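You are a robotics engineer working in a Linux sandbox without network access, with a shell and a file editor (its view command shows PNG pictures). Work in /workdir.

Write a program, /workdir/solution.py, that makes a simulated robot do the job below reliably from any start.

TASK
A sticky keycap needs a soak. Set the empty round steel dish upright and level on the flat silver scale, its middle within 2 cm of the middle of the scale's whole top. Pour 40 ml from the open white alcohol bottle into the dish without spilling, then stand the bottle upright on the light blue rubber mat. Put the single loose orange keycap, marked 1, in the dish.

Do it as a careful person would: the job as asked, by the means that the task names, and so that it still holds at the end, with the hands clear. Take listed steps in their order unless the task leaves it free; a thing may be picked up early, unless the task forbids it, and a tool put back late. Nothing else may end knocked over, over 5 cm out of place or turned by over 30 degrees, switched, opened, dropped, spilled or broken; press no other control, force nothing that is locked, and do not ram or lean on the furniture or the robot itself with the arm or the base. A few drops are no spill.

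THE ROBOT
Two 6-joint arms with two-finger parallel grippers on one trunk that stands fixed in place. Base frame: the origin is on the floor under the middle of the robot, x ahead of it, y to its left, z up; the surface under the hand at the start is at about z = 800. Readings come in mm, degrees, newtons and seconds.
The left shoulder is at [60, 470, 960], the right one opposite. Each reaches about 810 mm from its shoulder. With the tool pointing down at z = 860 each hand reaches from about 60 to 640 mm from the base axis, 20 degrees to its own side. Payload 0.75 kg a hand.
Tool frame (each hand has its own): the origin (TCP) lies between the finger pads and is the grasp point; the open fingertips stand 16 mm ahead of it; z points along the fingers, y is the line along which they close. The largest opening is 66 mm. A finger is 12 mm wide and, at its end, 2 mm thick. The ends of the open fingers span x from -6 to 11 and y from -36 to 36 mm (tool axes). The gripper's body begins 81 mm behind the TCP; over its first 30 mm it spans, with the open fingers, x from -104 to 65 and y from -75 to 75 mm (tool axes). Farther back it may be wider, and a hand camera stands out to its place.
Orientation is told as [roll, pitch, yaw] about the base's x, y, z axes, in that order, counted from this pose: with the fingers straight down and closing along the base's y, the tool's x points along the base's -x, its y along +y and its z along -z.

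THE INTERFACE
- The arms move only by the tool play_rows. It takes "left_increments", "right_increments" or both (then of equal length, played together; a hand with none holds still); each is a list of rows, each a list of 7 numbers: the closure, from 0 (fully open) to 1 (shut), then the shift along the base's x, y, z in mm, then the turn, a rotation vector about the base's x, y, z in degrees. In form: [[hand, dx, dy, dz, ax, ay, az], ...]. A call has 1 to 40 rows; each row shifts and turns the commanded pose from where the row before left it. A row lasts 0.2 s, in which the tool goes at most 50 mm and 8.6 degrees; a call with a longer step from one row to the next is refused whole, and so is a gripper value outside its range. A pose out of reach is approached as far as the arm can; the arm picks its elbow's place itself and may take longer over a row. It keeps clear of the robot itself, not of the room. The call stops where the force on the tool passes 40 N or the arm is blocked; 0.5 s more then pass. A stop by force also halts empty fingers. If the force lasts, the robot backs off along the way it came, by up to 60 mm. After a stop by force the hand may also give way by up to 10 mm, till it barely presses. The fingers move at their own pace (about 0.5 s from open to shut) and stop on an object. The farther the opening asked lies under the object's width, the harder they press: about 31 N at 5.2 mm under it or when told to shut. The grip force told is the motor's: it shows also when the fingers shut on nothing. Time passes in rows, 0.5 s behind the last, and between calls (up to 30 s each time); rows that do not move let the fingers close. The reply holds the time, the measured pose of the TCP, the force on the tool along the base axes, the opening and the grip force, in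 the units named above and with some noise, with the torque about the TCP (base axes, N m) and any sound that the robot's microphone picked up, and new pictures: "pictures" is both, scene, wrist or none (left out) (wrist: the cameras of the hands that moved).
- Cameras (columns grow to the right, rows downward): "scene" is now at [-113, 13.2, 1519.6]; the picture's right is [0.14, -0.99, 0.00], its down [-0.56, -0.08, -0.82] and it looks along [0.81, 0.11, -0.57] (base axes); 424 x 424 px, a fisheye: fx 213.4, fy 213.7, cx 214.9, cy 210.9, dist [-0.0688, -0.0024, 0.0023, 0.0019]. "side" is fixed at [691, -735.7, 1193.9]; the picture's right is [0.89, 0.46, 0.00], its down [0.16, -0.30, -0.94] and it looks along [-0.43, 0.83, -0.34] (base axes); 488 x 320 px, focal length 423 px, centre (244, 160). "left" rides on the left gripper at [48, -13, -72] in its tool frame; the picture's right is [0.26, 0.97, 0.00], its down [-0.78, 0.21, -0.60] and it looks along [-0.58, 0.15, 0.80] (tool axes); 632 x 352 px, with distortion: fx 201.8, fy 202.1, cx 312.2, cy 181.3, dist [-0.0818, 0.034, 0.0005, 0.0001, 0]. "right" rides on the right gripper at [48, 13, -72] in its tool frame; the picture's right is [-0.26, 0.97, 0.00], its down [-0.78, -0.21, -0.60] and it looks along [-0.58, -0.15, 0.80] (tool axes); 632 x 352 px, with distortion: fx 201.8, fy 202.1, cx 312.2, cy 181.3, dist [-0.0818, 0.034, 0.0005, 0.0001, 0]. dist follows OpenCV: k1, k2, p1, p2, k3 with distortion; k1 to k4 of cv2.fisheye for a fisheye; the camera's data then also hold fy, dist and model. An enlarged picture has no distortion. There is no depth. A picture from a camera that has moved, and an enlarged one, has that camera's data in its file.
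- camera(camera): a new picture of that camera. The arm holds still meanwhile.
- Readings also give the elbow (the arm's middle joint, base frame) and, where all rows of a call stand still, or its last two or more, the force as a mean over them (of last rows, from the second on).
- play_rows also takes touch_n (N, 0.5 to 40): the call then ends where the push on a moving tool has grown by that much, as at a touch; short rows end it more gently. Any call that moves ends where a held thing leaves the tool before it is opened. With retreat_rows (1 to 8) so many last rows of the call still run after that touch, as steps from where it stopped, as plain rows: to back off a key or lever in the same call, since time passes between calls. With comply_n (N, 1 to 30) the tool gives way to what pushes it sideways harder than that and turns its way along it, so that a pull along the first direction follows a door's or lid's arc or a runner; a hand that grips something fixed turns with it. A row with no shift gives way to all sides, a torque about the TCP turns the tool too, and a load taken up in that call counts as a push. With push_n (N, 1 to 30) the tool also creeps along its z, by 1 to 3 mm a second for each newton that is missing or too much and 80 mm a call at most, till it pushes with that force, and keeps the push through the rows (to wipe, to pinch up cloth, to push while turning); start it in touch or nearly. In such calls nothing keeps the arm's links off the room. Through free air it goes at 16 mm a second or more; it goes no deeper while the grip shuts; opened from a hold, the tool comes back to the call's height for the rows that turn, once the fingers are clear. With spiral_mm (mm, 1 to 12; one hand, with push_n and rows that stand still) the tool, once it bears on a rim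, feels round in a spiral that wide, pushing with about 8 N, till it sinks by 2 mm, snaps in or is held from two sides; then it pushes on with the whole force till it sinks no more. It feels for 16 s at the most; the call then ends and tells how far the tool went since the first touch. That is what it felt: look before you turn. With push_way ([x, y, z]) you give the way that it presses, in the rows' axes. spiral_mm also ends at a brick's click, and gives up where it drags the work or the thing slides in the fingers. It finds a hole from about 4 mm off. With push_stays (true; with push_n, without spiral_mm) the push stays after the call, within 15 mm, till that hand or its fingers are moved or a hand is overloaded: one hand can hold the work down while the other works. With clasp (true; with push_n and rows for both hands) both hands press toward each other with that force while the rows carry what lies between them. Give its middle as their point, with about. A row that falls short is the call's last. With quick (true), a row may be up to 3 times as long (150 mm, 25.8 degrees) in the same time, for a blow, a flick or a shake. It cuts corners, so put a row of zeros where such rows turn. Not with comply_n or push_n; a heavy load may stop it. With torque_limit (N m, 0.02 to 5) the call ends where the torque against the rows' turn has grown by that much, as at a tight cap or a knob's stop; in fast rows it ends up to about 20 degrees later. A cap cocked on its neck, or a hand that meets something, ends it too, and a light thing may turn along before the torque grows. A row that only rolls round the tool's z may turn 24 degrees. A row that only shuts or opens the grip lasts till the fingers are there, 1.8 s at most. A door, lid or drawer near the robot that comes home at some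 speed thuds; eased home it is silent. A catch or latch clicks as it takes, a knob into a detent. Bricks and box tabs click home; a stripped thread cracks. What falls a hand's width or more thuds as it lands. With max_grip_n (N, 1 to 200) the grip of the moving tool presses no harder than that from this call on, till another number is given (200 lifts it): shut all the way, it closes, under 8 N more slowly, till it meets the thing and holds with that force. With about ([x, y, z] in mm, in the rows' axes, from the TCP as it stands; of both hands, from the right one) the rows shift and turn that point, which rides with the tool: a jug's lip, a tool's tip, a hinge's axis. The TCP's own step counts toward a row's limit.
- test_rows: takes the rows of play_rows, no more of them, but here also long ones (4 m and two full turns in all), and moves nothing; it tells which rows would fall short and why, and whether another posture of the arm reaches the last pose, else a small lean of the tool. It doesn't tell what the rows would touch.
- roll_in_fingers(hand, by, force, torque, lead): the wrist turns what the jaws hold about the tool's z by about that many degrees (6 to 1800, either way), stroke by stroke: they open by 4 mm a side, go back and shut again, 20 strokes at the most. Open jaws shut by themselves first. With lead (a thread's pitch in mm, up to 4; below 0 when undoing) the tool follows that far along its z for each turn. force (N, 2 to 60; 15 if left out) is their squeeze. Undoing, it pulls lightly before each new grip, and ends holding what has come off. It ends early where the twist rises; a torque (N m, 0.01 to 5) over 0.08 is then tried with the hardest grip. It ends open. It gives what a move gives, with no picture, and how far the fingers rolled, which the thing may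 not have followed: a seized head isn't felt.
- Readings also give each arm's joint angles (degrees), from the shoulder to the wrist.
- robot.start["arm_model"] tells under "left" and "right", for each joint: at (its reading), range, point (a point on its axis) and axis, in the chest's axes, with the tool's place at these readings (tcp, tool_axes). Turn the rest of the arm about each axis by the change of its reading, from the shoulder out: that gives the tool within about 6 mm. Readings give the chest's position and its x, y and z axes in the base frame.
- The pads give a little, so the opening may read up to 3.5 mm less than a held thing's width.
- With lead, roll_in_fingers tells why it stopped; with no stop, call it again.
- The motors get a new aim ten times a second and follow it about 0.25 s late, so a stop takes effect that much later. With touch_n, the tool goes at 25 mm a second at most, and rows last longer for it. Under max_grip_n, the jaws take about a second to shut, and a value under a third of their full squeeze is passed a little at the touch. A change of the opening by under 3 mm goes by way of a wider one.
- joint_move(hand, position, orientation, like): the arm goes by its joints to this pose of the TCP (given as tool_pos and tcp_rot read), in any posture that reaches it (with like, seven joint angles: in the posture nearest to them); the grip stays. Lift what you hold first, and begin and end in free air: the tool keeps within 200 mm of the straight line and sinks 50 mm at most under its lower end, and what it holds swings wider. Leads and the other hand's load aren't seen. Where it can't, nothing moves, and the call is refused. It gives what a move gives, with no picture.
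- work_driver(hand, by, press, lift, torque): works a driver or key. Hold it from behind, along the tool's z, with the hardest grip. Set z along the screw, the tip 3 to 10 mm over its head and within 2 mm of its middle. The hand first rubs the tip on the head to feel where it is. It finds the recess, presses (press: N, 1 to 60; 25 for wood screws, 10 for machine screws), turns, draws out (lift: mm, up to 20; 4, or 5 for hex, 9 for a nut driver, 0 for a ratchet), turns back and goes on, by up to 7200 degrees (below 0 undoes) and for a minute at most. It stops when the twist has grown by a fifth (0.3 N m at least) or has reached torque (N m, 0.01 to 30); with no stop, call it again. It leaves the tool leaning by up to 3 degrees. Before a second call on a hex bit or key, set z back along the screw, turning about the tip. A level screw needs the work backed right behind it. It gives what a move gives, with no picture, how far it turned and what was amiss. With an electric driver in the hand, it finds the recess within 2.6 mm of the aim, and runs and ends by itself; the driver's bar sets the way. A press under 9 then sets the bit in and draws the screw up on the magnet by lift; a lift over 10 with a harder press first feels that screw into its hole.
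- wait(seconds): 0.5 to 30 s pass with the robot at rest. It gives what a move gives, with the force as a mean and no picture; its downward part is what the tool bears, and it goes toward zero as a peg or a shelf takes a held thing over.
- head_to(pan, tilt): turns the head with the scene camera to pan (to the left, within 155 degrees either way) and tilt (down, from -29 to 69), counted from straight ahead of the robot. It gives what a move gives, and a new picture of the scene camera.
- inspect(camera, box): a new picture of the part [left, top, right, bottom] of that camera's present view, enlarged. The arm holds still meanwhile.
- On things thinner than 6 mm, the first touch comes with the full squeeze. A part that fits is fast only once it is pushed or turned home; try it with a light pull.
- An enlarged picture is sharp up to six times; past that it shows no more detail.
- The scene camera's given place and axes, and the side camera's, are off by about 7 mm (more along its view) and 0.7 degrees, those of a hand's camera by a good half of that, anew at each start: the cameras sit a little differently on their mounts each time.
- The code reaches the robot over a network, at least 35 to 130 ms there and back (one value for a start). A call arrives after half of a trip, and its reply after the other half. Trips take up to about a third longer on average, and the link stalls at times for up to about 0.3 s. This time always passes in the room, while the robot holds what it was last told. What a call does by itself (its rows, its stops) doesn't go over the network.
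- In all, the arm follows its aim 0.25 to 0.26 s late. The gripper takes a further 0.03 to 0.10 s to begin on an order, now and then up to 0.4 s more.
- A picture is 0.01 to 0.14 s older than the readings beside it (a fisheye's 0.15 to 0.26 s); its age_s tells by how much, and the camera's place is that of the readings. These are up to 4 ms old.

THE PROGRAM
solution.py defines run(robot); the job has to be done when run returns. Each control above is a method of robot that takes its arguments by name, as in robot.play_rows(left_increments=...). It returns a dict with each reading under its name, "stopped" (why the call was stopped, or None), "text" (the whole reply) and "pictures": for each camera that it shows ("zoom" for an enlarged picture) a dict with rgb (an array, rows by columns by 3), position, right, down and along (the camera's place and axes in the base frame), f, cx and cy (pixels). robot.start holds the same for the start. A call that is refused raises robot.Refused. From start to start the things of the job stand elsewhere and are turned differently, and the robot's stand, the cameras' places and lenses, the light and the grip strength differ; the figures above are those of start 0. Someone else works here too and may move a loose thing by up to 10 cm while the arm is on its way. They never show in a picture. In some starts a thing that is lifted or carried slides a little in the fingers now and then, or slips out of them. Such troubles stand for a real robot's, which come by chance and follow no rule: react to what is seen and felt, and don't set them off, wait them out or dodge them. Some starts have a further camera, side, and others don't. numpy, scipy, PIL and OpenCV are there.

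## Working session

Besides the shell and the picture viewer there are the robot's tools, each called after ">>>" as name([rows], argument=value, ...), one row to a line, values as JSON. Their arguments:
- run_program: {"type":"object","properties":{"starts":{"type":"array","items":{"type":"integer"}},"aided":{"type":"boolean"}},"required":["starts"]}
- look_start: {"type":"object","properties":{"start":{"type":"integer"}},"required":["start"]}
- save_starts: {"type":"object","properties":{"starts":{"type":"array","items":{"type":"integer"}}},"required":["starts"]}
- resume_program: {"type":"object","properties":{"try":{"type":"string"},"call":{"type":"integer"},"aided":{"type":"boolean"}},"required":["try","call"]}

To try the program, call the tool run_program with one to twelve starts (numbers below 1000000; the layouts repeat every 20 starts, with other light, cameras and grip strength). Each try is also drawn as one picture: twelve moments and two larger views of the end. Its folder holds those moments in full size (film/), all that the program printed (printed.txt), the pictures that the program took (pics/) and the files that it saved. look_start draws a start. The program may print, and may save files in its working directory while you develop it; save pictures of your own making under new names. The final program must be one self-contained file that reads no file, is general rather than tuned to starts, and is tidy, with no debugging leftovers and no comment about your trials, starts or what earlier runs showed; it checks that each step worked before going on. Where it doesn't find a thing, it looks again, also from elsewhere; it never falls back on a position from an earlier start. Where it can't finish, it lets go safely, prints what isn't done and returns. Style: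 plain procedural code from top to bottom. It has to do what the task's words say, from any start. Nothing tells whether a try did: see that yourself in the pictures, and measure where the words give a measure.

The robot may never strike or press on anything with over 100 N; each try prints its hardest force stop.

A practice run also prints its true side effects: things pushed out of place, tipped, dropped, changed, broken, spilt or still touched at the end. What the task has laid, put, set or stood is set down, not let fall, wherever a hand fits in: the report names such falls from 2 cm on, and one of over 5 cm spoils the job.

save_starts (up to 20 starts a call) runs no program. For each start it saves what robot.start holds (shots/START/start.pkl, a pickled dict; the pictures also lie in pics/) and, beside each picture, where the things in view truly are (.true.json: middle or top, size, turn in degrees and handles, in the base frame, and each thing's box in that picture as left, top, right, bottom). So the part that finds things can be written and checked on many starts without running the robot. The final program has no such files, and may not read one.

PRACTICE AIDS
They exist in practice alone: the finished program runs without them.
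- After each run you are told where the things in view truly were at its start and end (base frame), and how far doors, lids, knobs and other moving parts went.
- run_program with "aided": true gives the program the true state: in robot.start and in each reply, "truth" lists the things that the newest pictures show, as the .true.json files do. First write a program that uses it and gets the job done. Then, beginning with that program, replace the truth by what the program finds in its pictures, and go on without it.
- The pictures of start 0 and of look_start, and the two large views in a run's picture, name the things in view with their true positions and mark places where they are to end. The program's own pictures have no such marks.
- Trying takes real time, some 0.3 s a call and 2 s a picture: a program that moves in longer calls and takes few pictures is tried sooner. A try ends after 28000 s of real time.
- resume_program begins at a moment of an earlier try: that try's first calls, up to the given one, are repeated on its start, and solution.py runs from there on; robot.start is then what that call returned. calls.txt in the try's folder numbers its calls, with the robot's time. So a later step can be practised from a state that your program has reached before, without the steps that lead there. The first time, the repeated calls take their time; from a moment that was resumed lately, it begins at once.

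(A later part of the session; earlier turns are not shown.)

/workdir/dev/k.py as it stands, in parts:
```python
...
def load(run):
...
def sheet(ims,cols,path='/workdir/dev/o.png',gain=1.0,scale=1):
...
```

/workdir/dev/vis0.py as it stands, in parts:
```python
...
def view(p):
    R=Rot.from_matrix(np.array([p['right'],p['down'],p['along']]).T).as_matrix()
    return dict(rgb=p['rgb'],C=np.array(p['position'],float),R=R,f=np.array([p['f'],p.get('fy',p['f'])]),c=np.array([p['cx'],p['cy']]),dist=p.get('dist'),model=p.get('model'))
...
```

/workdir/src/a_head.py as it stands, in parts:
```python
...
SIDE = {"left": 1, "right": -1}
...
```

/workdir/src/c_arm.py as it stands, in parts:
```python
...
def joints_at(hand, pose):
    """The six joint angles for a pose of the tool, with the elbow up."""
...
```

```bash
cd /workdir && cat src/c_arm.py src/z_debug.py
```

```text
# ---------------------------------------------------------------- the arms

def shoulder(hand):
    return np.array([60.0, 470.0 * SIDE[hand], 960.0])


def joints_at(hand, pose):
    """The six joint angles for a pose of the tool, with the elbow up."""
    reach = backed(pose, HAND_LENGTH)[:3, 3] - shoulder(hand)
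    span, slope = np.linalg.norm(reach), bearing([reach[2], np.hypot(reach[0], reach[1])])
    upper, fore = (slope + sign * np.degrees(np.arccos(np.clip((a * a + span * span - b * b) / (2 * a * span), -1, 1)))
                   for sign, a, b in [(-1, UPPER_ARM, FOREARM), (1, FOREARM, UPPER_ARM)])
    wrist = Rotation.from_matrix((turn(UP * bearing(reach)) @ turn([0, fore, 0])).T @ pose[:3, :3])
    pitch = upper - UPPER_ARM_LEAN
    return np.r_[bearing(reach), pitch, fore - pitch, wrist.as_euler("ZYZ", degrees=True)]


def pose_at(hand, joints):
    upper, fore = (turn(UP * joints[0]) @ turn([0, joints[1] + angle, 0]) for angle in (UPPER_ARM_LEAN, joints[2]))
    axes = fore @ Rotation.from_euler("ZYZ", joints[3:], degrees=True).as_matrix()
    return pose_of(shoulder(hand) + (UPPER_ARM * upper + FOREARM * fore + HAND_LENGTH * axes)[:, 2], axes)


def joint_room(hand, poses):
    """The least angle that a joint has to spare along these poses; the elbow must stay bent."""
    joints = np.array([joints_at(hand, pose) for pose in poses])
    return min((joints - JOINT_RANGE[0] - [0, 0, 20, 0, 0, 0]).min(), (JOINT_RANGE[1] - joints).min())


def read_pose(reply, hand):
    axes = Rotation.from_euler("xyz", reply[hand + "_tcp_rot"], degrees=True).as_matrix() @ FINGERS_DOWN
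    return pose_of(reply[hand + "_tool_pos"], axes)


def true_pose(bot, hand):
    arm = bot.arms[hand]
    return moved(read_pose(bot.reply, hand) @ arm.twist, arm.offset)


def opening(bot, hand):
    return bot.reply[hand + "_gripper_width"]


def eased(start, end, pace):
    """Shares of the way, one a row, that begin and end gently."""
    step = step_between(start, end)
    count = int(1.6 * max(np.linalg.norm(step[:3]), 5 * np.linalg.norm(step[3:])) / pace) + 2
    return (1 - np.cos(np.pi * np.arange(1, count + 1) / count)) / 2


def line(start, end, pace):
    step = step_between(start, end)
    return [pose_of(start[:3, 3] + share * step[:3], turn(share * step[3:]) @ start[:3, :3])
            for share in eased(start, end, pace)]


def play(bot, hand, steps, **options):
    rows = [[bot.arms[hand].closure, *map(float, step)] for step in steps]
    for first in range(0, len(rows), 40):
        bot.reply = bot.robot.play_rows(**{hand + "_increments": rows[first:first + 40]}, **options)
        if bot.reply["stopped"]:
            raise RuntimeError(f"the {hand} arm was stopped: {bot.reply['stopped']}")


def follow(bot, hand, path):
    """Moves the tool through true poses. A joint that changes its way is led on through its play."""
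    arm = bot.arms[hand]
    last = read_pose(bot.reply, hand)
    joints, first_slack, steps = joints_at(hand, last), arm.slack, []
    for pose in path:
        ahead = joints_at(hand, moved(pose, -arm.offset) @ arm.twist.T)
        arm.slack = np.clip(arm.slack + 5 * (ahead - joints), -JOINT_PLAY, JOINT_PLAY)
        command = pose_at(hand, ahead + arm.slack - first_slack)
        step = step_between(last, command)
        parts = int(max(np.linalg.norm(step[:3]) / 48, np.linalg.norm(step[3:]) / 8.4)) + 1
        steps += [step / parts] * parts
        joints, last = ahead, command
    before = joints_at(hand, read_pose(bot.reply, hand))  #DBG
    play(bot, hand, steps + [np.zeros(6)])
    if not hasattr(arm, "cmd"): arm.cmd = read_pose(bot.robot.start, hand)  #DBG
    for step in steps: arm.cmd = pose_of(arm.cmd[:3, 3] + step[:3], turn(step[3:]) @ arm.cmd[:3, :3])  #DBG
    SAVE("move", hand=hand, before=before, cmd=joints_at(hand, arm.cmd), got=joints_at(hand, read_pose(bot.reply, hand)), want=joints, slack=arm.slack, width=opening(bot, hand), rows=len(steps))  #DBG
    LOG(hand, "t", bot.reply["time"], "rows", len(steps), "to", path[-1][:3, 3], "miss", step_between(path[-1], true_pose(bot, hand)), "F", np.array(bot.reply[hand + "_wrist_force"]), "j", joints.round(), "w", opening(bot, hand), repr(bot.reply["text"][-400:]) if "short" in bot.reply["text"] else "")  #DBG
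    if np.linalg.norm(true_pose(bot, hand)[:3, 3] - path[-1][:3, 3]) > 45:
        raise RuntimeError(f"the {hand} arm fell short")


def go(bot, hand, pose, pace=STEADY, within=np.inf):
    """Moves the tool straight to a pose, and corrects it till it is within so many mm."""
    for _ in range(5):
        follow(bot, hand, line(true_pose(bot, hand), pose, pace))
        if np.linalg.norm(true_pose(bot, hand)[:3, 3] - pose[:3, 3]) < within:
            break


def raised(hand, pose):
    """The pose lifted above all things, and drawn toward the shoulder as far as the arm's length asks."""
    pose = moved(pose, UP * max(0, BENCH + 200 - pose[2, 3]))
    reach = backed(pose, HAND_LENGTH)[:3, 3] - shoulder(hand)
    excess = np.hypot(reach[0], reach[1]) - np.sqrt(max(0, 570 ** 2 - reach[2] ** 2))
    return moved(pose, -max(0, excess) * heading(bearing(reach)))


def swing(bot, hand, pose):
    """Moves the empty hand to a pose: up, over all things by its joints, and down."""
    start = true_pose(bot, hand)
    high = [raised(hand, end) for end in (start, pose)]
    first, second = (joints_at(hand, end) for end in high)
    over = [pose_at(hand, first + share * (second - first)) for share in eased(*high, FAST)]
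    LOG("swing lowest", min((p[:3] @ np.array([[0, 0, 16, 1], [0, 75, -80, 1], [0, -75, -80, 1], [65, 0, -72, 1], [-104, 0, -88, 1]]).T)[2].min() for p in over), "room", joint_room(hand, line(start, high[0], FAST) + line(high[1], pose, FAST)))  #DBG
    follow(bot, hand, line(start, high[0], FAST) + over + line(high[1], pose, FAST))


def park(bot, hand):
    swing(bot, hand, pose_of([250, 480 * SIDE[hand], 1120], FINGERS_DOWN))


def set_fingers(bot, hand, width, **options):
    bot.arms[hand].closure = float(np.clip(1 - width / FULL_OPENING, 0, 1))
    play(bot, hand, np.zeros((3, 6)), **options)
    LOG(hand, "fingers", width, opening(bot, hand), bot.reply[hand + "_gripper_force"])  #DBG


# ---------------------------------------------------------------- looking

def carried(view, pose):
    return dict(view, place=pose[:3, :3] @ view["place"] + pose[:3, 3], axes=pose[:3, :3] @ view["axes"])


def in_tool_frame(bot, hand, picture):
    view = carried(view_of(picture), np.linalg.inv(read_pose(bot.reply, hand)))
    return dict(view, place=view["place"] + bot.arms[hand].mount)


def hand_view(bot, hand):
    """A new view of the hand's camera, in the tool's frame."""
    play(bot, hand, np.zeros((1, 6)), pictures="wrist")
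    bot.truth = bot.reply.get("truth", [])  #DBG
    return in_tool_frame(bot, hand, bot.reply["pictures"][hand])


def look(bot, hand):
    """A new view of the hand's camera. Where it shows enough of the bench, it corrects the arm's reading."""
    arm, own = bot.arms[hand], hand_view(bot, hand)
    located = locate_view(carried(own, true_pose(bot, hand)), bot.bench_map)
    before = true_pose(bot, hand)  #DBG
    if located is not None:
        axes, read = located["axes"] @ own["axes"].T, read_pose(bot.reply, hand)
        arm.offset = located["place"] - axes @ own["place"] - read[:3, 3]
        arm.twist = pose_of(np.zeros(3), read[:3, :3].T @ axes)
    LOG(hand, "look", "LOST" if located is None else step_between(before, true_pose(bot, hand)), "offset", arm.offset, turn_vector(arm.twist[:3, :3]))  #DBG
    SAVE("look", hand=hand, view=carried(own, true_pose(bot, hand)), pose=true_pose(bot, hand), truth=bot.truth, found=located is not None, read=read_pose(bot.reply, hand))  #DBG
    return carried(own, true_pose(bot, hand))


def enlarge(bot, camera, view, point, half):
    """An enlarged picture of a camera, so many pixels of its view around a point."""
    u, v = np.clip(project(view, point), half, np.array(view["rgb"].shape[1::-1]) - half).astype(int).tolist()
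    reply = bot.robot.inspect(camera=camera, box=[u - half, v - half, u + half, v + half])
    bot.truth = reply.get("truth", [])  #DBG
    return reply["pictures"]["zoom"]


def close_look(bot, hand, point, reach):
    """An enlarged view of the hand's camera, so many mm around a point."""
    view = look(bot, hand)
    half = int(np.clip(reach * view["f"][0] / np.linalg.norm(point - view["place"]), 30, 170))
    return carried(in_tool_frame(bot, hand, enlarge(bot, hand, view, point, half)), true_pose(bot, hand))


def head_view(bot, point, half=36):
    return shifted(view_of(enlarge(bot, "scene", bot.scene, point, half)), bot.head_error)


def bench_views(bot):
    return [head_view(bot, [x, y, BENCH]) for x in (300, 560) for y in range(-440, 441, 220)]


def survey(bot):
    """Parks the arms, learns how the cameras sit and maps the bench."""
    for hand, arm in bot.arms.items():
        views = [hand_view(bot, hand)]
        park(bot, hand)
        shift, quality = mount_shift(views + [hand_view(bot, hand)])
        arm.mount = shift if quality > 0.35 else arm.mount
        LOG(hand, "mount", shift, quality)  #DBG
    for pan, tilt in [(0, 52), (10, 45), (-10, 58)]:
        bot.reply = bot.robot.head_to(pan=pan, tilt=tilt)
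        bot.scene = view_of(bot.reply["pictures"]["scene"])
        views = bench_views(bot)
        scale = find_scale(views)
        scale, error = (None, None) if scale is None else fit_scale(views, scale, True)
        if scale is not None:
            bot.scale, bot.head_error, bot.views = scale, error, [shifted(view, error) for view in views]
            bot.bench_map = from_above(bot.views, BENCH)[0].mean(-1)
            LOG("scale", scale, error)  #DBG
            bot.base_truth = bot.reply.get("truth", [])  #DBG
            SAVE("survey", views=bot.views, scale=scale, truth=bot.base_truth)  #DBG
            return
    raise RuntimeError("the scale was not found")
import pickle, time  #DBG
np.set_printoptions(precision=1, suppress=True, linewidth=220)  #DBG
DEBUG = {}  #DBG
KEEP = []  #DBG
def LOG(*a):  #DBG
    with open("log.txt", "a") as f: print(*[("%.2f" % x) if isinstance(x, (float, np.floating)) else x for x in a], file=f)  #DBG
def SAVE(tag, **k):  #DBG
    def small(v):  #DBG
        if isinstance(v, dict) and "rgb" in v: return dict(v, rgb=v["rgb"].astype(np.uint8))  #DBG
        if isinstance(v, list): return [small(x) for x in v]  #DBG
        return v  #DBG
    with open("keep.pkl", "ab") as f: pickle.dump((tag, {n: small(v) for n, v in k.items()}), f)  #DBG
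def TRUTH(bot, name):  #DBG
    for t in bot.truth:  #DBG
        if t["name"] == name: return t["centre"], t.get("tilt"), t.get("foot_top_z")  #DBG
```

```bash
cd /workdir && cat src/d_job.py; cat dev/k.py; cat dev/sum.sh
```

```text
def search(bot, find, name):
    """What find tells of a thing on the scale or the bench. If the head doesn't see it, the hands look."""
    posts = [None] + list(itertools.product(SIDE, [(300, 340), (440, 300), (360, 120)]))
    for post in posts:
        views = bot.views
        if post is not None:
            hand, (x, y) = post
            place = np.array([x, y * SIDE[hand], BENCH + 220])
            set_fingers(bot, hand, FULL_OPENING)
            swing(bot, hand, pose_of(place, aim(azimuth_of(hand, place), 0)))
            views = [look(bot, hand)]
            park(bot, hand)
        for floor, box in [(SCALE_TOP, around(bot.scale, 170)), (BENCH, MAP_BOX)]:
            found = find(views, floor, box)
            if found is not None and (floor == SCALE_TOP) == on_scale(bot.scale, found):
                LOG("search", name, found, post, DEBUG.get(name))  #DBG
                return found
    raise RuntimeError(f"the {name} was not found")


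def weigh(bot, hand=None):
    """The grams on the scale's display, as the head sees it, or else this hand's camera."""
    place = scale_points(bot.scale, [DISPLAY_AT, 0])
    for eye in (None, hand, None):
        view = head_view(bot, place, 16) if eye is None else close_look(bot, eye, place, 45)
        grams = read_display(view, bot.scale)
        SAVE("display", view=view, scale=bot.scale, grams=grams, fits=DEBUG["fits"])  #DBG
        if grams is not None:
            return grams
    raise RuntimeError("the scale's display could not be read")


# ---------------------------------------------------------------- taking and setting down

def nearer_hand(bot, place):
    return "left" if place[1] > bot.scale[1] else "right"


def other(hand):
    return "left" if hand == "right" else "right"


def azimuth_of(hand, place):
    return bearing(place[:2] - shoulder(hand)[:2])


def easiest(hand, choices, path_of):
    """The first of the choices whose path leaves the joints ample room, or else the roomiest."""
    return max(choices, key=lambda choice: min(12, joint_room(hand, path_of(choice))))


def take(bot, hand, thing, grasp_of, find, distances, widths):
    """Brings the hand to a thing in stages, with a look at each, and grips it. Gives the grip's pose."""
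    arm, (least, most, wide) = bot.arms[hand], widths
    set_fingers(bot, hand, wide)
    grasp, stage = grasp_of(thing), 0
    swing(bot, hand, backed(grasp, distances[0]))
    arm.way_out = distances[0]
    for _ in range(16):
        seen = find(look(bot, hand), thing)
        LOG("take", stage, thing, seen, DEBUG.get("last"))  #DBG
        if seen is None:
            raise RuntimeError("a thing was not where it had been seen")
        if apart(seen, thing) > 8:
            go(bot, hand, backed(grasp, distances[0]))
            grasp, stage = grasp_of(seen), 0
        else:
            grasp = moved(grasp, (seen - thing)[:3])
            miss = step_between(true_pose(bot, hand), backed(grasp, distances[stage]))
            stage += np.linalg.norm(miss[:3]) < 2.5 + distances[stage] / 8
        if stage == len(distances):
            set_fingers(bot, hand, 0)
            if not least < opening(bot, hand) < most:
                raise RuntimeError("a grip missed")
            arm.home, arm.widths = true_pose(bot, hand), widths
            return arm.home
        thing = seen
        go(bot, hand, backed(grasp, distances[stage]), STEADY, 1.5 + distances[stage] / 15)
    raise RuntimeError("the hand could not be brought to a thing")


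def release(bot, hand, width):
    """Opens the hand, draws it back along its fingers and parks it."""
    arm = bot.arms[hand]
    set_fingers(bot, hand, width)
    arm.home = None
    if arm.way_out:
        go(bot, hand, backed(true_pose(bot, hand), arm.way_out))
    arm.way_out = 0
    park(bot, hand)


def set_down(bot, hand, pose):
    go(bot, hand, moved(pose, UP * 10), SLOW, 2)
    go(bot, hand, moved(pose, -UP * 1.5), SLOW)


def let_go(bot):
    """Sets what the hands still hold back where it stood, and parks them."""
    for hand, arm in bot.arms.items():
        if arm.home is not None and opening(bot, hand) > arm.widths[0]:
            now = true_pose(bot, hand)
            height = max(now[2, 3], arm.home[2, 3] + 60)
            go(bot, hand, pose_of(at(now[:3, 3], height), now[:3, :3]))
            go(bot, hand, pose_of(at(arm.home[:3, 3], height), arm.home[:3, :3]))
            set_down(bot, hand, arm.home)
        release(bot, hand, max(opening(bot, hand), arm.widths[2]))


# ---------------------------------------------------------------- the dish

def dish_grasp(hand, foot, veer):
    """The tool's pose that pinches the dish's wall, so many degrees round from the arm's side."""
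    azimuth = azimuth_of(hand, foot) + veer
    axes = aim(azimuth, DISH_FLARE, 90 * SIDE[hand])
    rim = foot + UP * DISH_HEIGHT - DISH_RADIUS * heading(azimuth)
    return pose_of(rim + axes @ [-FINGER_MIDDLE, 0, 4], axes)


def place_dish(bot, foot):
    hand = "left" if foot[1] > bot.scale[1] - 100 else "right"
    goal = dish_grasp(hand, at(bot.scale, SCALE_TOP), 0)
    over = moved(goal, UP * 20)

    def lifted(grasp):
        return moved(grasp, UP * (over[2, 3] - grasp[2, 3]))

    def grasp_of(place):
        return easiest(hand, [dish_grasp(hand, place, veer) for veer in (0, 30, -30, 55, -55, 80, -80)],
                       lambda grasp: [grasp] + line(lifted(grasp), over, 80))

    grasp = take(bot, hand, foot, grasp_of, lambda view, place: find_dish([view], place[2], around(place, 160)),
                 (90, 35, 0), (1.2, 9, 26))
    go(bot, hand, lifted(grasp), SLOW, 4)
    look(bot, hand); LOG("true", TRUTH(bot, "rinsing dish"))  #DBG
    go(bot, hand, over, STEADY, 6)
    look(bot, hand)
    LOG("true", TRUTH(bot, "rinsing dish"))  #DBG
    set_down(bot, hand, goal)
    look(bot, hand); LOG("true", TRUTH(bot, "rinsing dish"))  #DBG
    release(bot, hand, 20)


# ---------------------------------------------------------------- the bottle

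def standing(foot, azimuth):
    """The pose of the upright bottle, its x being the way that the fingers point."""
    return pose_of(foot, turn(UP * azimuth))


def tipped(dish, azimuth, way, tilt):
    """The bottle's pose, tipped toward way with its lip over the dish and its side clear of rim and scale."""
    tipping = turn(heading(way + 90) * tilt)
    lip = UP * BOTTLE_HEIGHT + NECK_RADIUS * heading(way)
    heights = np.arange(BOTTLE_HEIGHT)
    radii = np.interp(heights, *np.transpose(BOTTLE_PROFILE))
    side = (np.outer(heights, UP) + np.outer(radii, heading(way)) - lip) @ tipping.T
    ground = np.where(side @ heading(way) > -DISH_RADIUS, DISH_HEIGHT, 0)
    spout = dish + UP * ((ground - side[:, 2]).max() + 13) - 4 * heading(way)
    return pose_of(spout - tipping @ lip, tipping @ turn(UP * azimuth))


def holding(bot, bottle):
    """The tool's pose that gives the held bottle this pose."""
    return bottle @ np.linalg.inv(bot.bottle_in_hand)


def take_bottle(bot, hand, foot):
    grip = pose_of([8, 0, BOTTLE_WAIST], aim(0, 55))

    def grasp_of(place):
        veers = -SIDE[hand] * np.array([35, 25, 15, 0])
        return easiest(hand, [standing(place, azimuth_of(hand, place) + veer) @ grip for veer in veers],
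                       lambda grasp: [grasp, backed(grasp, 130)])

    def find(view, place):
        pose, quality = fit_bottle(view, pose_of(place), [12, 12, 6, 0])
        DEBUG.update(last=quality)  #DBG
        return pose[:3, 3] if quality > 0.4 else None

    grasp = take(bot, hand, foot, grasp_of, find, (130, 65, 0), (36, 54, FULL_OPENING))
    bot.bottle_in_hand = np.linalg.inv(grip)
    check_bottle(bot, hand)
    go(bot, hand, moved(grasp, UP * (CARRY_HEIGHT - foot[2])), SLOW, 5)
    check_bottle(bot, hand)


def check_bottle(bot, hand):
    """Measures anew how the bottle sits in the fingers."""
    view = hand_view(bot, hand)
    pose, quality = fit_bottle(view, bot.bottle_in_hand, [8, 1, 14, 10])
    LOG("in hand", step_between(bot.bottle_in_hand, pose), quality, (np.linalg.inv(pose))[:3, 3], "true", TRUTH(bot, "alcohol bottle"))  #DBG
    SAVE("inhand", view=view, pose=pose, quality=quality, truth=bot.truth)  #DBG
    if quality > 0.35:
        bot.bottle_in_hand = pose


def post_watcher(bot, hand, place, target):
    set_fingers(bot, hand, FULL_OPENING)
    swing(bot, hand, pose_of(at(place, BENCH + 110), aim(bearing(target - place), 20)))


def watch_bottle(bot, hand):
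    """Corrects the reading of the arm that holds the bottle, by the other hand's view of it. Gives that view."""
    check_bottle(bot, hand)
    guess = true_pose(bot, hand) @ bot.bottle_in_hand
    view = close_look(bot, other(hand), guess[:3] @ [0, 0, 80, 1], 120)
    pose, quality = fit_bottle(view, guess, [16, 16, 16, 0])
    LOG("watch", (pose - guess)[:3, 3], quality, "est", pose[:3] @ [0, 0, 64, 1] - at(bot.dish, 0), np.degrees(np.arccos(pose[2, 2])), "true", TRUTH(bot, "alcohol bottle"), TRUTH(bot, "rinsing dish"))  #DBG
    SAVE("watch", head=head_view(bot, guess[:3] @ [0, 0, 70, 1], 32), view=view, pose=pose, guess=guess, quality=quality, truth=bot.truth, dish=bot.dish)  #DBG
    if quality > 0.3:
        bot.arms[hand].offset += (pose - guess)[:3, 3]
    return view


def pour(bot, hand):
    """Tips the bottle over the dish till the scale has gained the grams to pour."""
    inward, radial = -SIDE[hand], azimuth_of(hand, bot.dish)

    def poses(choice):
        azimuth, way = choice
        beside = standing(at(bot.dish, CARRY_HEIGHT) - 90 * heading(way), azimuth)
        return [holding(bot, pose) for pose in [beside] + [tipped(bot.dish, azimuth, way, tilt) for tilt in (50, 70, 90)]]

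    choices = [(radial + inward * veer, radial + inward * (veer + aside)) for aside in (50, 58) for veer in (30, 22, 38)]
    azimuth, way = easiest(hand, choices, poses)
    beside = poses((azimuth, way))[0]
    post_watcher(bot, other(hand), bot.dish + 190 * heading(way - 65 * inward), bot.dish)
    go(bot, hand, beside, STEADY, 6)
    watch_bottle(bot, hand)
    full, before = bot.tare + GRAMS_TO_POUR, weigh(bot, other(hand))
    grams = before
    for tilt in [45, 55] + list(np.arange(60, 110, 3)):
        go(bot, hand, holding(bot, tipped(bot.dish, azimuth, way, tilt)), STEADY)
        watch_bottle(bot, hand)
        grams = weigh(bot, other(hand))
        LOG("POUR", tilt, grams, bot.reply["time"])  #DBG
        if grams > before:
            break
    for _ in range(40):
        if grams > full - 0.9:
            break
        axis = true_pose(bot, hand)[:3, 2]
        angle = np.clip(0.6 * (full - grams) / GRAMS_A_DEGREE, 0.15, 1.5) / (axis @ heading(way + 90))
        play(bot, hand, [np.r_[0, 0, 0, axis * angle / 2]] * 2 + [np.zeros(6)] * 3)
        if hasattr(bot.arms[hand], "cmd"): bot.arms[hand].cmd[:3, :3] = turn(axis * angle) @ bot.arms[hand].cmd[:3, :3]  #DBG
        trace = []  #DBG
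        for _ in range(8): trace.append((round(bot.reply["time"], 1), weigh(bot))); play(bot, hand, np.zeros((1, 6)))  #DBG
        LOG("TRACE", [g for _, g in trace], trace[-1][0] - trace[0][0])  #DBG
        grams = weigh(bot, other(hand))
        LOG("FINE", angle, np.degrees(np.arccos((true_pose(bot, hand) @ bot.bottle_in_hand)[2, 2])), grams, bot.reply["time"])  #DBG
    go(bot, hand, holding(bot, tipped(bot.dish, azimuth, way, 50)), STEADY)
    go(bot, hand, beside, STEADY)
    LOG("POURED", weigh(bot) - bot.tare)  #DBG


def stand_bottle(bot, hand):
    """Stands the held bottle on a bare part of the mat that the arm reaches well."""
    points, room = bot.mat
    order = np.argsort(np.linalg.norm(points - shoulder(hand), axis=1) / 25 - np.minimum(room, 48))[:3000:25]
    now = true_pose(bot, hand)
    choices = [standing(spot, azimuth_of(hand, spot) - SIDE[hand] * veer) for spot in points[order] for veer in (30, 15)]
    lift = UP * (CARRY_HEIGHT - MAT_TOP)
    goal = easiest(hand, choices, lambda pose: line(now, holding(bot, moved(pose, lift)), 150) + [holding(bot, pose)])
    LOG("spot", goal[:3, 3], room[np.argmin(np.linalg.norm(points - goal[:3, 3], axis=1))])  #DBG
    post_watcher(bot, other(hand), at(bot.scale, BENCH) + [60, -190 * SIDE[hand], 0], goal[:3, 3])
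    go(bot, hand, holding(bot, moved(goal, lift)), STEADY, 8)
    watch_bottle(bot, hand)
    go(bot, hand, holding(bot, moved(goal, UP * 22)), SLOW, 4)
    watch_bottle(bot, hand)
    set_down(bot, hand, holding(bot, goal))
    watch_bottle(bot, hand)  #DBG
    release(bot, hand, FULL_OPENING)
    park(bot, other(hand))


# ---------------------------------------------------------------- the keycap

def sink_keycap(bot, keycap):
    hand = nearer_hand(bot, keycap) if keycap[2] < SCALE_TOP else "left" if bot.scale[1] > 0 else "right"

    def tips_at(place, azimuth, lean):
        axes = aim(azimuth, lean)
        return pose_of(place - axes @ [FINGER_MIDDLE + 1, 0, FINGER_END] + UP * 5 * np.sin(np.radians(lean)), axes)

    def grasp_of(place):
        radial = azimuth_of(hand, place)
        azimuth = radial + (place[3] - radial + 45) % 90 - 45
        return easiest(hand, [tips_at(place[:3] + UP * 1.5, azimuth, lean) for lean in (0, 15, 30, 40)],
                       lambda grasp: [grasp, backed(grasp, 80)])

    grasp = take(bot, hand, keycap, grasp_of, lambda view, place: find_keycap([view], place[2], around(place, 140)),
                 (80, 30, 0), (9, 24, 40))
    inside_dish = bot.dish + UP * (DISH_FLOOR + 13)
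    goal = easiest(hand, [tips_at(inside_dish, azimuth_of(hand, bot.dish), lean) for lean in range(10, 45, 5)],
                   lambda pose: [pose, backed(pose, 60)])
    over = backed(goal, 55)
    go(bot, hand, moved(grasp, UP * (SCALE_TOP + 60 - keycap[2])), SLOW, 8)
    look(bot, hand); LOG("true", TRUTH(bot, "number keycap"))  #DBG
    go(bot, hand, over, STEADY, 4)
    dish = find_dish([look(bot, hand)], SCALE_TOP, around(bot.dish, 60))
    LOG("true", TRUTH(bot, "number keycap"), "dish", dish, bot.dish, DEBUG["dish"])  #DBG
    go(bot, hand, backed(goal, 25), SLOW, 2.5)
    go(bot, hand, goal, SLOW, 2.5)
    look(bot, hand); LOG("true", TRUTH(bot, "number keycap"), TRUTH(bot, "rinsing dish"))  #DBG
    release(bot, hand, 28)


# ---------------------------------------------------------------- the job

def next_step(bot):
    """Looks over the bench and does the first thing that is left to do. Tells whether all is done."""
    bot.left_to_do = STEPS
    bot.dish = search(bot, find_dish, "dish")
    if apart(bot.dish, bot.scale) > 12:
        place_dish(bot, bot.dish)
        return False
    bot.left_to_do = STEPS[1:]
    grams = weigh(bot)
    bot.tare = grams if bot.tare is None else bot.tare
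    poured = grams > bot.tare + GRAMS_TO_POUR - 1.5
    bot.left_to_do = STEPS[2:] if poured else STEPS[1:]
    bottle = search(bot, find_bottle, "bottle")
    bot.mat = mat_room(bot.views)
    if bot.mat is None:
        raise RuntimeError("the mat was not found")
    if not poured or not on_mat(bot.mat, bottle):
        hand = nearer_hand(bot, bottle)
        take_bottle(bot, hand, bottle)
        if not poured:
            pour(bot, hand)
        stand_bottle(bot, hand)
        return False
    bot.left_to_do = STEPS[3:]
    if not keycap_in_dish(bot.views, bot.dish):
        sink_keycap(bot, search(bot, find_keycap, "keycap"))
        return False
    return True


def run(robot):
    arms = {hand: SimpleNamespace(offset=np.zeros(3), twist=np.eye(4), mount=np.zeros(3), slack=np.zeros(6),
                                  closure=0.0, home=None, widths=(0, 0, FULL_OPENING), way_out=0) for hand in SIDE}
    bot = SimpleNamespace(robot=robot, reply=robot.start, arms=arms, head_error=np.zeros(6), tare=None, left_to_do=STEPS)
    survey(bot)
    for _ in range(8):
        try:
            if next_step(bot):
                print("All is done.", weigh(bot) - bot.tare)
                return
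        except RuntimeError as trouble:
            print("Trouble:", trouble)
            LOG("TROUBLE", trouble)  #DBG
            let_go(bot)
        bot.views = bench_views(bot)
        SAVE("views", views=bot.views)  #DBG
    print("Not done:", "; ".join(bot.left_to_do))
import pickle,glob,sys,time
exec(''.join(open(f).read() for f in sorted(glob.glob('/workdir/src/*.py'))))
def load(run):
    d=glob.glob(f'/workdir/runs/{run}*')[0]; out=[]
    with open(d+'/keep.pkl','rb') as f:
        while True:
            try: tag,k=pickle.load(f)
            except EOFError: return out
            def big(v):
                if isinstance(v,dict) and 'rgb' in v: return dict(v,rgb=v['rgb'].astype(np.float32))
                if isinstance(v,list): return [big(x) for x in v]
                return v
            out.append(SimpleNamespace(tag=tag,**{n:big(v) for n,v in k.items()}))
def sheet(ims,cols,path='/workdir/dev/o.png',gain=1.0,scale=1):
    ims=[np.clip(np.asarray(i,float)*gain,0,255).astype(np.uint8) for i in ims]
    ims=[np.dstack([i]*3) if i.ndim==2 else i for i in ims]
    h=max(i.shape[0] for i in ims); w=max(i.shape[1] for i in ims)
    ims=[np.pad(i,((0,h-i.shape[0]+2),(0,w-i.shape[1]+2),(0,0))) for i in ims]
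    while len(ims)%cols: ims.append(ims[0]*0)
    im=np.vstack([np.hstack(ims[i:i+cols]) for i in range(0,len(ims),cols)])
    if scale!=1: im=cv2.resize(im,None,fx=scale,fy=scale,interpolation=cv2.INTER_CUBIC if scale>1 else cv2.INTER_AREA)
    cv2.imwrite(path,im[...,::-1])
def draw(view,pts,col=(255,0,0),im=None):
    im=view['rgb'].copy() if im is None else im
    for u,v in project(view,pts).reshape(-1,2):
        if 0<=u<im.shape[1]-1 and 0<=v<im.shape[0]-1: im[int(round(v)),int(round(u))]=col
    return im
#!/bin/sh
# usage: sum.sh RUN pattern
for d in /workdir/runs/$1*; do echo "== $d"; grep -E "$2" $d/log.txt | cut -c1-${3:-170}; done
```

```bash
cd /workdir && ls runs | tail -20; ls runs/014_start41*; dev/sum.sh 014_start42 'POUR|FINE|TRACE|watch|spot|TROUBLE|search|in hand' 220
```

```text
006_start28
006_start29
006_start30
006_start31
006_start33
006_start34
006_start36
006_start39
007_start0
008_start0
009_start0
010_start0
011_start0
012_start0
013_start0
014_start41
014_start42
014_start43
014_start44
014_start59
calls.txt
film
film.png
keep.pkl
log.txt
pics
printed.txt
solution.py
== /workdir/runs/014_start42
search dish [248.  338.7 800. ] None 0.77
TROUBLE a thing was not where it had been seen
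search dish [267.1 292.8 800. ] None 0.82
search dish [348.5  65.7 818. ] None 0.94
search bottle [ 269.5 -248.8  800. ] None [0.76, 0.13, 0.11, 0.18, 0.08]
in hand [ 0.3 -1.  -0.5  0.   0.5  0. ] 0.71 [ 8.   1.  65.1] true ([267.0, -244.0, 864.0], 0, [800.0, 928.0])
in hand [0. 0. 0. 0. 0. 0.] 0.69 [ 8.   1.  65.1] true ([269.0, -244.0, 922.0], 1, [857.0, 987.0])
in hand [ 0.   0.   0.8  0.  -1.   0. ] 0.70 [ 8.5  1.  65.4] true ([421.0, 18.0, 926.0], 1, [861.0, 990.0])
watch [-0.8 10.5 -1.3] 0.63 est [ 69.6 -44.8 925. ] 1.17 true ([421.0, 18.0, 926.0], 1, [861.0, 991.0]) ([349.0, 69.0, 833.0], 0, [818.0, 849.0])
in hand [ 0.8 -0.5  0.6  0.   0.   0. ] 0.78 [ 8.5  1.5 66.4] true ([396.0, 28.0, 904.0], 47, [835.0, 974.0])
watch [ -1.9 -14.4   3.6] 0.68 est [ 43.4 -51.8 903.4] 45.54 true ([396.0, 28.0, 904.0], 47, [835.0, 974.0]) ([349.0, 69.0, 833.0], 0, [818.0, 849.0])
POUR 45 40 147.80
in hand [-0.1  0.  -0.8  0.   0.5  0. ] 0.79 [ 8.5  1.5 66. ] true ([402.0, 41.0, 892.0], 56, [828.0, 957.0])
watch [-1.5 -7.6 -1. ] 0.73 est [ 47.7 -46.3 890.5] 55.05 true ([402.0, 42.0, 892.0], 56, [828.0, 957.0]) ([349.0, 69.0, 833.0], 0, [818.0, 849.0])
POUR 55 40 152.40
in hand [-0.1  0.  -0.8  0.   1.   0. ] 0.76 [ 8.   1.5 65.6] true ([405.0, 48.0, 886.0], 61, [825.0, 948.0])
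watch [ 0.8 12.7  2.2] 0.75 est [ 51.8 -27.  886.2] 60.78 true ([405.0, 48.0, 886.0], 61, [825.0, 948.0]) ([349.0, 69.0, 833.0], 0, [818.0, 849.0])
POUR 60 40 156.70
in hand [ 0.1  0.   1.5  0.  -1.5  0. ] 0.75 [ 8.5  1.5 66.4] true ([406.0, 33.0, 874.0], 63, [814.0, 935.0])
watch [-0.4 -9.  -3.1] 0.71 est [ 52.3 -52.2 871.4] 62.18 true ([406.0, 33.0, 875.0], 63, [815.0, 935.0]) ([349.0, 69.0, 833.0], 0, [818.0, 849.0])
POUR 63 40 161.10
in hand [ 0.7  0.  -0.1  0.   0.   0. ] 0.77 [ 9.   1.5 66.9] true ([405.0, 44.0, 890.0], 67, [833.0, 947.0])
watch [0.2 1.6 0.5] 0.71 est [ 52.1 -39.9 887.6] 65.76 true ([405.0, 44.0, 890.0], 67, [833.0, 948.0]) ([349.0, 69.0, 833.0], 0, [818.0, 849.0])
POUR 66 40 165.40
in hand [-1.1 -0.5 -0.2  0.   0.5  0. ] 0.76 [ 8.  2. 66.] true ([406.0, 42.0, 880.0], 71, [826.0, 935.0])
watch [ 0.   1.9 -0.2] 0.71 est [ 52.6 -38.7 877.5] 69.61 true ([406.0, 42.0, 880.0], 71, [826.0, 935.0]) ([349.0, 69.0, 833.0], 0, [818.0, 849.0])
POUR 69 40 169.60
in hand [ 0.3  0.  -0.4  0.   0.   0. ] 0.76 [ 8.5  2.  66. ] true ([407.0, 39.0, 879.0], 73, [826.0, 931.0])
watch [ 0.2  0.4 -0.3] 0.71 est [ 54.1 -41.9 875.8] 71.72 true ([407.0, 39.0, 878.0], 73, [826.0, 931.0]) ([349.0, 69.0, 833.0], 0, [818.0, 849.0])
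POUR 72 40 173.70
in hand [0. 0. 0. 0. 0. 0.] 0.74 [ 8.5  2.  66. ] true ([407.0, 38.0, 884.0], 76, [834.0, 934.0])
watch [ 0.7 12.9  3. ] 0.70 est [ 54.6 -30.  884.2] 74.88 true ([407.0, 38.0, 884.0], 76, [834.0, 934.0]) ([349.0, 69.0, 833.0], 0, [818.0, 849.0])
POUR 75 40 178.00
in hand [ 0.1  0.5  0.8  0.  -0.5  0. ] 0.75 [ 8.5  1.5 66.4] true ([406.0, 25.0, 871.0], 79, [825.0, 918.0])
watch [-0.1 -0.8 -0.2] 0.70 est [ 54.  -44.5 871.5] 77.96 true ([406.0, 25.0, 872.0], 79, [825.0, 918.0]) ([349.0, 69.0, 833.0], 0, [818.0, 849.0])
POUR 78 40 182.30
in hand [ 0.  -0.5  0.   0.   0.   0. ] 0.74 [ 8.5  2.  66.4] true ([406.0, 26.0, 882.0], 82, [839.0, 926.0])
watch [0.2 2.6 0.4] 0.68 est [ 54.5 -40.7 882.7] 81.12 true ([406.0, 27.0, 883.0], 82, [839.0, 926.0]) ([349.0, 69.0, 833.0], 0, [818.0, 849.0])
POUR 81 50 186.50
TRACE [53, 55, 57, 57, 58, 58, 59, 59] 6.80
FINE -2.39 82.59 59 197.00
TRACE [61, 64, 65, 66, 67, 67, 68, 68] 6.80
FINE -2.38 84.07 69 206.50
TRACE [69, 69, 70, 70, 70, 71, 71, 71] 6.80
FINE -0.50 84.07 71 216.10
POURED 30
spot [ 582. -106.  803.] 48.00
in hand [-0.8  1.  -0.6  0.   0.5  0. ] 0.73 [ 8.   1.  65.5] true ([585.0, -106.0, 920.0], 2, [855.0, 985.0])
watch [ 4.6 -4.4 -3.5] 0.67 est [ 236.2 -174.7  920.1] 0.74 true ([585.0, -106.0, 920.0], 2, [855.0, 985.0]) ([349.0, 69.0, 833.0], 0, [818.0, 849.0])
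in hand [ 0.7  0.5 -0.1  0.   0.   0. ] 0.71 [ 8.5  0.5 66. ] true ([582.0, -102.0, 891.0], 2, [826.0, 956.0])
watch [ 3.3 -7.1  0. ] 0.73 est [ 236.4 -177.8  890.3] 0.15 true ([582.0, -102.0, 890.0], 2, [825.0, 955.0]) ([349.0, 69.0, 833.0], 0, [818.0, 849.0])
in hand [-0.7 -0.5  0.1  0.   0.   0. ] 0.73 [ 8.   1.  65.5] true ([579.0, -95.0, 867.0], 2, [803.0, 932.0])
watch [-2.3  3.3  0. ] 0.66 est [ 231.7 -167.7  867.6] 0.47 true ([579.0, -95.0, 867.0], 1, [803.0, 932.0]) ([349.0, 69.0, 833.0], 0, [818.0, 849.0])
search dish [348.   65.5 818. ] None 0.94
search bottle [585.  -98.9 800. ] None [0.77, 0.14, 0.23, 0.08, 0.33]
search keycap [ 331.2 -204.9  800.    -0.9] None [0.79]
search dish [347.5  65.7 818. ] None 0.94
search bottle [585.  -98.9 800. ] None [0.77, 0.13, 0.22, 0.01, 0.33]
```

```bash
cd /workdir && cat dev/digits.py; cat runs/014_start41*/printed.txt | head -30; tail -3 runs/014_start41*/calls.txt | cut -c1-200
```

```text
exec(open('/workdir/dev/k.py').read())
DIGITS_AT=-83.5
import os
data=[(k.display,k.scale,v) for k,v in zip([k for k in load('011') if k.tag=='pour'],[40,40,40,40,41,45,48,55,58,62,67,72,77,80,85,90,94,98,102,104,104])]
if os.path.exists('/workdir/dev/digit_data.pkl'): data+=pickle.load(open('/workdir/dev/digit_data.pkl','rb'))
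acc={d:[] for d in range(10)}
for view,scale,v in data:
    if not 10<=v<100: continue
    # align on the g
    cells=[digit_cell(view,scale,m,1) for m in (16.3,4.3,-14.2)]
    g=cells[2]
    if 'g0' not in globals(): g0=g[5:-5,5:-5].copy()
    _,_,_,(j,i)=cv2.minMaxLoc(cv2.matchTemplate(g,g0,cv2.TM_CCOEFF_NORMED))
    for c,d in zip(cells,str(v)):
        t=c[i:i+33,j:j+24]; lo,hi=np.percentile(t,[10,92]); acc[int(d)].append(np.clip((t-lo)/(hi-lo),0,1))
T={d:np.mean(a,0) for d,a in acc.items() if a}
if 3 not in T:
    T[3]=T[8].copy(); T[3][11:23,:8]=0
rows=['']*11
for d in range(10):
    s=cv2.resize(T[d],(8,11),interpolation=cv2.INTER_AREA)
    for r in range(11): rows[r]+=''.join(' .+#'[int(np.clip(round(x*3.2-.1),0,3))] for x in s[r])+' '
txt='DIGIT_SHAPES = [\n'+''.join('    "%s",\n'%r[:-1] for r in rows)+']\n'
print(txt,{d:len(a) for d,a in acc.items()})
import re
s=open('/workdir/src/a_head.py').read()
if 'DIGIT_SHAPES' in s: s=re.sub(r'DIGIT_SHAPES = \[\n.*?\n\]\n',lambda m:txt,s,flags=re.S)
else: s=s.replace('MAT_TOP = ',txt+'MAT_TOP = ').replace('DISPLAY_AT, DISPLAY_SIZE = -85.5, (24.0, 61.0)','DISPLAY_AT, DISPLAY_SIZE, DIGITS_AT = -85.5, (24.0, 61.0), -83.5')
open('/workdir/src/a_head.py','w').write(s)
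exec(txt)
worst=[]
for view,scale,v in data:
    r=read_display(view,scale); f=DEBUG['fits']
    worst.append((round(float((f[:,1]-f[:,0]).min()),2),round(float(f[:,1].min()),2),v,r))
print(sorted(worst)[:12], [w for w in worst if w[2]!=w[3]], min(w[1] for w in worst))
All is done. 32
340 360.6 s inspect
341 360.8 s inspect
342 362.6 s inspect
```

```bash
cd /workdir && cat > dev/play.py <<'E'
exec(open('/workdir/dev/k.py').read())
np.set_printoptions(precision=2, suppress=True, linewidth=220)
run=sys.argv[1]
R=load(run)
dirs={h:np.zeros(6) for h in SIDE}; last={}
for r in R:
    if r.tag=='move':
        d=r.got-r.before
        last[r.hand]=r
        if len(sys.argv)>2: print(r.hand[0],'mv',d.round(1),'cmd-got',r.cmd-r.got)
    if r.tag=='look' and r.found:
        h=r.hand
        print(h[0],'   look true-read',joints_at(h,r.pose)-joints_at(h,r.read),'lastmove',(last[h].got-last[h].before).round(1))
E
python3 dev/play.py 014_start42 | uniq | awk 'NR<60' | cut -c1-150
```

```text
l    look true-read [-1.04 -1.41  0.72 -3.27 -0.42 -2.55] lastmove [-40.2 -11.6  48.6   2.5 -50.9 -96. ]
l    look true-read [-1.06 -1.51  0.76 -3.15 -0.3  -2.71] lastmove [ 4.3  1.5 -0.1  1.  -1.7  6.7]
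l    look true-read [-1.07 -1.48  0.85 -2.7  -0.37 -3.22] lastmove [ -0.6  13.3   4.5   1.6 -17.7  -1.8]
l    look true-read [-0.58 -1.12  0.63 -3.26 -0.55 -2.17] lastmove [-44.   -1.7  42.4   3.3 -54.5 -94.6]
l    look true-read [-0.4  -1.05  0.73 -3.06 -0.64 -2.27] lastmove [  0.2  13.5   2.8   1.3 -16.2  -2.4]
l    look true-read [-0.35 -0.99  0.82 -2.61 -0.82 -2.71] lastmove [ -0.    8.9   1.4  -1.2 -10.9   1.8]
l    look true-read [-0.42 -0.97  0.81 -2.59 -0.81 -2.78] lastmove [-0.8  0.2  0.1  0.6 -0.3 -1.4]
l    look true-read [-0.35 -1.09  0.71 -3.09 -0.62 -2.21] lastmove [-0.3 -8.9 -2.7 -0.2 11.7  0.4]
l    look true-read [ 0.7  -0.61  0.48 -3.59 -0.84 -0.72] lastmove [-0.4 -0.4 -0.3  0.7  0.6 -1. ]
l    look true-read [ 0.62 -0.62  0.49 -3.43 -0.84 -0.91] lastmove [ 0.   1.4  0.3  0.2 -1.4 -0.7]
r    look true-read [-1.22  0.33 -0.55 -3.24  1.21  0.45] lastmove [ -10.1   12.9   45.7   60.5  -33.3 -126.9]
r    look true-read [-1.28 -0.24 -0.05 -3.96  0.98  1.31] lastmove [ 18.8   9.    2.4  21.3 -15.8  -9.7]
r    look true-read [-1.28 -0.23  0.3  -4.32  0.61  1.44] lastmove [ 14.8  13.1  -2.   22.5  -6.9 -14.4]
l    look true-read [ 0.33 -2.08  2.64 -4.1  -2.81 -0.35] lastmove [-26.6  41.9   5.2 -24.6 -46.7  91. ]
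l    look true-read [ 0.35 -2.08  2.66 -4.19 -2.8  -0.26] lastmove [-26.6  41.9   5.2 -24.6 -46.7  91. ]
l    look true-read [ 0.33 -2.08  2.67 -4.17 -2.82 -0.29] lastmove [-26.6  41.9   5.2 -24.6 -46.7  91. ]
l    look true-read [ 0.35 -2.08  2.68 -4.18 -2.84 -0.26] lastmove [-26.6  41.9   5.2 -24.6 -46.7  91. ]
l    look true-read [ 0.36 -2.06  2.67 -4.2  -2.83 -0.24] lastmove [-26.6  41.9   5.2 -24.6 -46.7  91. ]
l    look true-read [ 0.31 -2.07  2.66 -4.14 -2.85 -0.33] lastmove [-26.6  41.9   5.2 -24.6 -46.7  91. ]
l    look true-read [ 0.34 -2.11  2.69 -4.1  -2.82 -0.33] lastmove [-26.6  41.9   5.2 -24.6 -46.7  91. ]
l    look true-read [ 0.36 -2.1   2.69 -4.15 -2.81 -0.28] lastmove [-26.6  41.9   5.2 -24.6 -46.7  91. ]
l    look true-read [ 0.35 -2.1   2.66 -4.11 -2.79 -0.32] lastmove [-26.6  41.9   5.2 -24.6 -46.7  91. ]
l    look true-read [ 0.35 -2.11  2.68 -4.11 -2.82 -0.32] lastmove [-26.6  41.9   5.2 -24.6 -46.7  91. ]
l    look true-read [ 0.32 -2.1   2.65 -4.07 -2.79 -0.38] lastmove [-26.6  41.9   5.2 -24.6 -46.7  91. ]
l    look true-read [ 0.12 -1.71  2.21 -3.49 -2.62 -1.04] lastmove [ -2.5  -3.6   0.5  10.2  -8.2 -46.5]
l    look true-read [ 0.18 -1.69  2.19 -3.54 -2.61 -0.94] lastmove [ -2.5  -3.6   0.5  10.2  -8.2 -46.5]
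l    look true-read [ 0.17 -1.72  2.25 -3.61 -2.65 -0.91] lastmove [ -2.5  -3.6   0.5  10.2  -8.2 -46.5]
r    look true-read [ 0.19 -0.51  0.64 -1.68 -0.37  0.14] lastmove [ 44.   40.5   6.7   2.8 -47.2 -42.6]
r    look true-read [ 0.18 -0.57  0.81 -1.69 -0.52  0.17] lastmove [-0.3  5.9  1.6  1.6 -6.1 -1.5]
r    look true-read [ 0.16 -0.56  0.82 -1.71 -0.53  0.15] lastmove [-0.   4.1  0.7  0.4 -4.3  0.2]
r    look true-read [ 0.2  -0.51  0.64 -1.75 -0.36  0.23] lastmove [-0.  -8.  -4.8 -0.3 13.3  0.8]
r    look true-read [ 0.65 -1.22  2.18 -1.62 -1.21  0.59] lastmove [ 0.1 -0.8  0.6 -0.2 -0.7  0. ]
r    look true-read [ 0.61 -1.4   2.71 -1.59 -1.62  0.58] lastmove [ 0.1  2.9 -0.9 -0.  -1.8  0.1]
```

```bash
cd /workdir && cat > dev/w1.py <<'E'
exec(open('/workdir/dev/k.py').read())
ims=[]
for s in (41,42,43,44,59):
    R=[r for r in load(f'014_start{s}') if r.tag=='watch']
    for r in [R[0],R[3],R[9],R[-2]]:
        ims.append(cv2.resize(r.head['rgb'],(300,300)))
sheet(ims,4)
print(r.head['rgb'].shape, r.view['rgb'].shape, r.truth)
E
python3 dev/w1.py
```

```text
(424, 424, 3) (351, 632, 3) [{'name': 'rinsing dish', 'centre': [400.0, 118.0, 833.0], 'size': [72.0, 70.0, 31.0], 'yaw': 160.0, 'tilt': 0, 'foot_top_z': [818.0, 849.0]}, {'name': 'parts scale pan', 'top': [418.0, 120.0, 818.0], 'size': [146.0, 140.0], 'yaw': -90.0}, {'name': 'alcohol bottle', 'centre': [625.0, -43.0, 893.0], 'size': [50.0, 50.0, 128.0], 'yaw': -56.0, 'tilt': 1, 'foot_top_z': [829.0, 958.0]}, {'name': 'silicone mat', 'centre': [640.0, 50.0, 801.0], 'size': [300.0, 200.0, 3.0], 'yaw': -89.0, 'tilt': 0, 'foot_top_z': [800.0, 803.0]}, {'name': 'number keycap', 'centre': [380.0, -150.0, 804.0], 'size': [18.0, 18.0, 9.0], 'yaw': -90.0, 'tilt': 0, 'foot_top_z': [800.0, 809.0]}, {'name': 'dish', 'top':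 [400.0, 118.0, 822.0], 'size': [40.0, 40.0], 'yaw': 160.0}, {'name': 'board brush', 'centre': [565.0, 0.0, 807.0], 'size': [140.0, 13.0, 8.0], 'yaw': -84.0, 'tilt': 0, 'foot_top_z': [803.0, 811.0]}, {'name': 'pair of tweezers', 'centre': [650.0, -163.0, 804.0], 'size': [120.0, 5.0, 8.0], 'yaw': -6.0, 'tilt': 0, 'foot_top_z': [800.0, 808.0]}, {'name': 'leg', 'centre': [642.0, -167.0, 804.0], 'moves': 'turns', 'axis': [0.0, 0.0, 1.0], 'pivot': [590.0, -159.0, 804.0], 'now': -0.0, 'shut_open': [0.0, 4.0]}, {'name': 'green row board', 'centre': [640.0, 120.0, 805.0], 'size': [80.0, 50.0, 4.0], 'yaw': -87.0, 'tilt': 0, 'foot_top_z': [803.0, 807.0]}, {'name': 'solder wire dispenser', 'centre': [778.0, 80.0, 807.0], 'size': [120.0, 15.0, 15.0], 'yaw': 82.0, 'tilt': 0, 'foot_top_z': [800.0, 815.0]}, {'name': 'led board', 'centre': [770.0, -140.0, 802.0], 'size': [60.0, 30.0, 3.0], 'yaw': -95.0, 'tilt': 0, 'foot_top_z': [800.0, 803.0]}, {'name': 'parts scale', 'centre': [400.0, 120.0, 809.0], 'size': [170.0, 220.0, 18.0], 'yaw': -90.0, 'tilt': 0, 'foot_top_z': [800.0, 818.0]}, {'name': 'led board', 'centre': [820.0, -140.0, 802.0], 'size': [60.0, 30.0, 3.0], 'yaw': -86.0, 'tilt': 0, 'foot_top_z': [800.0, 803.0]}, {'name': 'iron lead', 'centre': [727.0, 332.0, 807.0], 'corners': [[846.0, 260.0, 842.0], [919.0, 382.0, 818.0], [588.0, 351.0, 802.0], [595.0, 304.0, 802.0]], 'top_z': 843.0}, {'name': 'solder spool', 'centre': [840.0, 164.0, 840.0], 'moves': 'turns', 'axis': [0.64, -0.77, 0.0], 'pivot': [840.0, 165.0, 840.0], 'now': 0.0, 'shut_open': [0.0, 360.0]}]
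```

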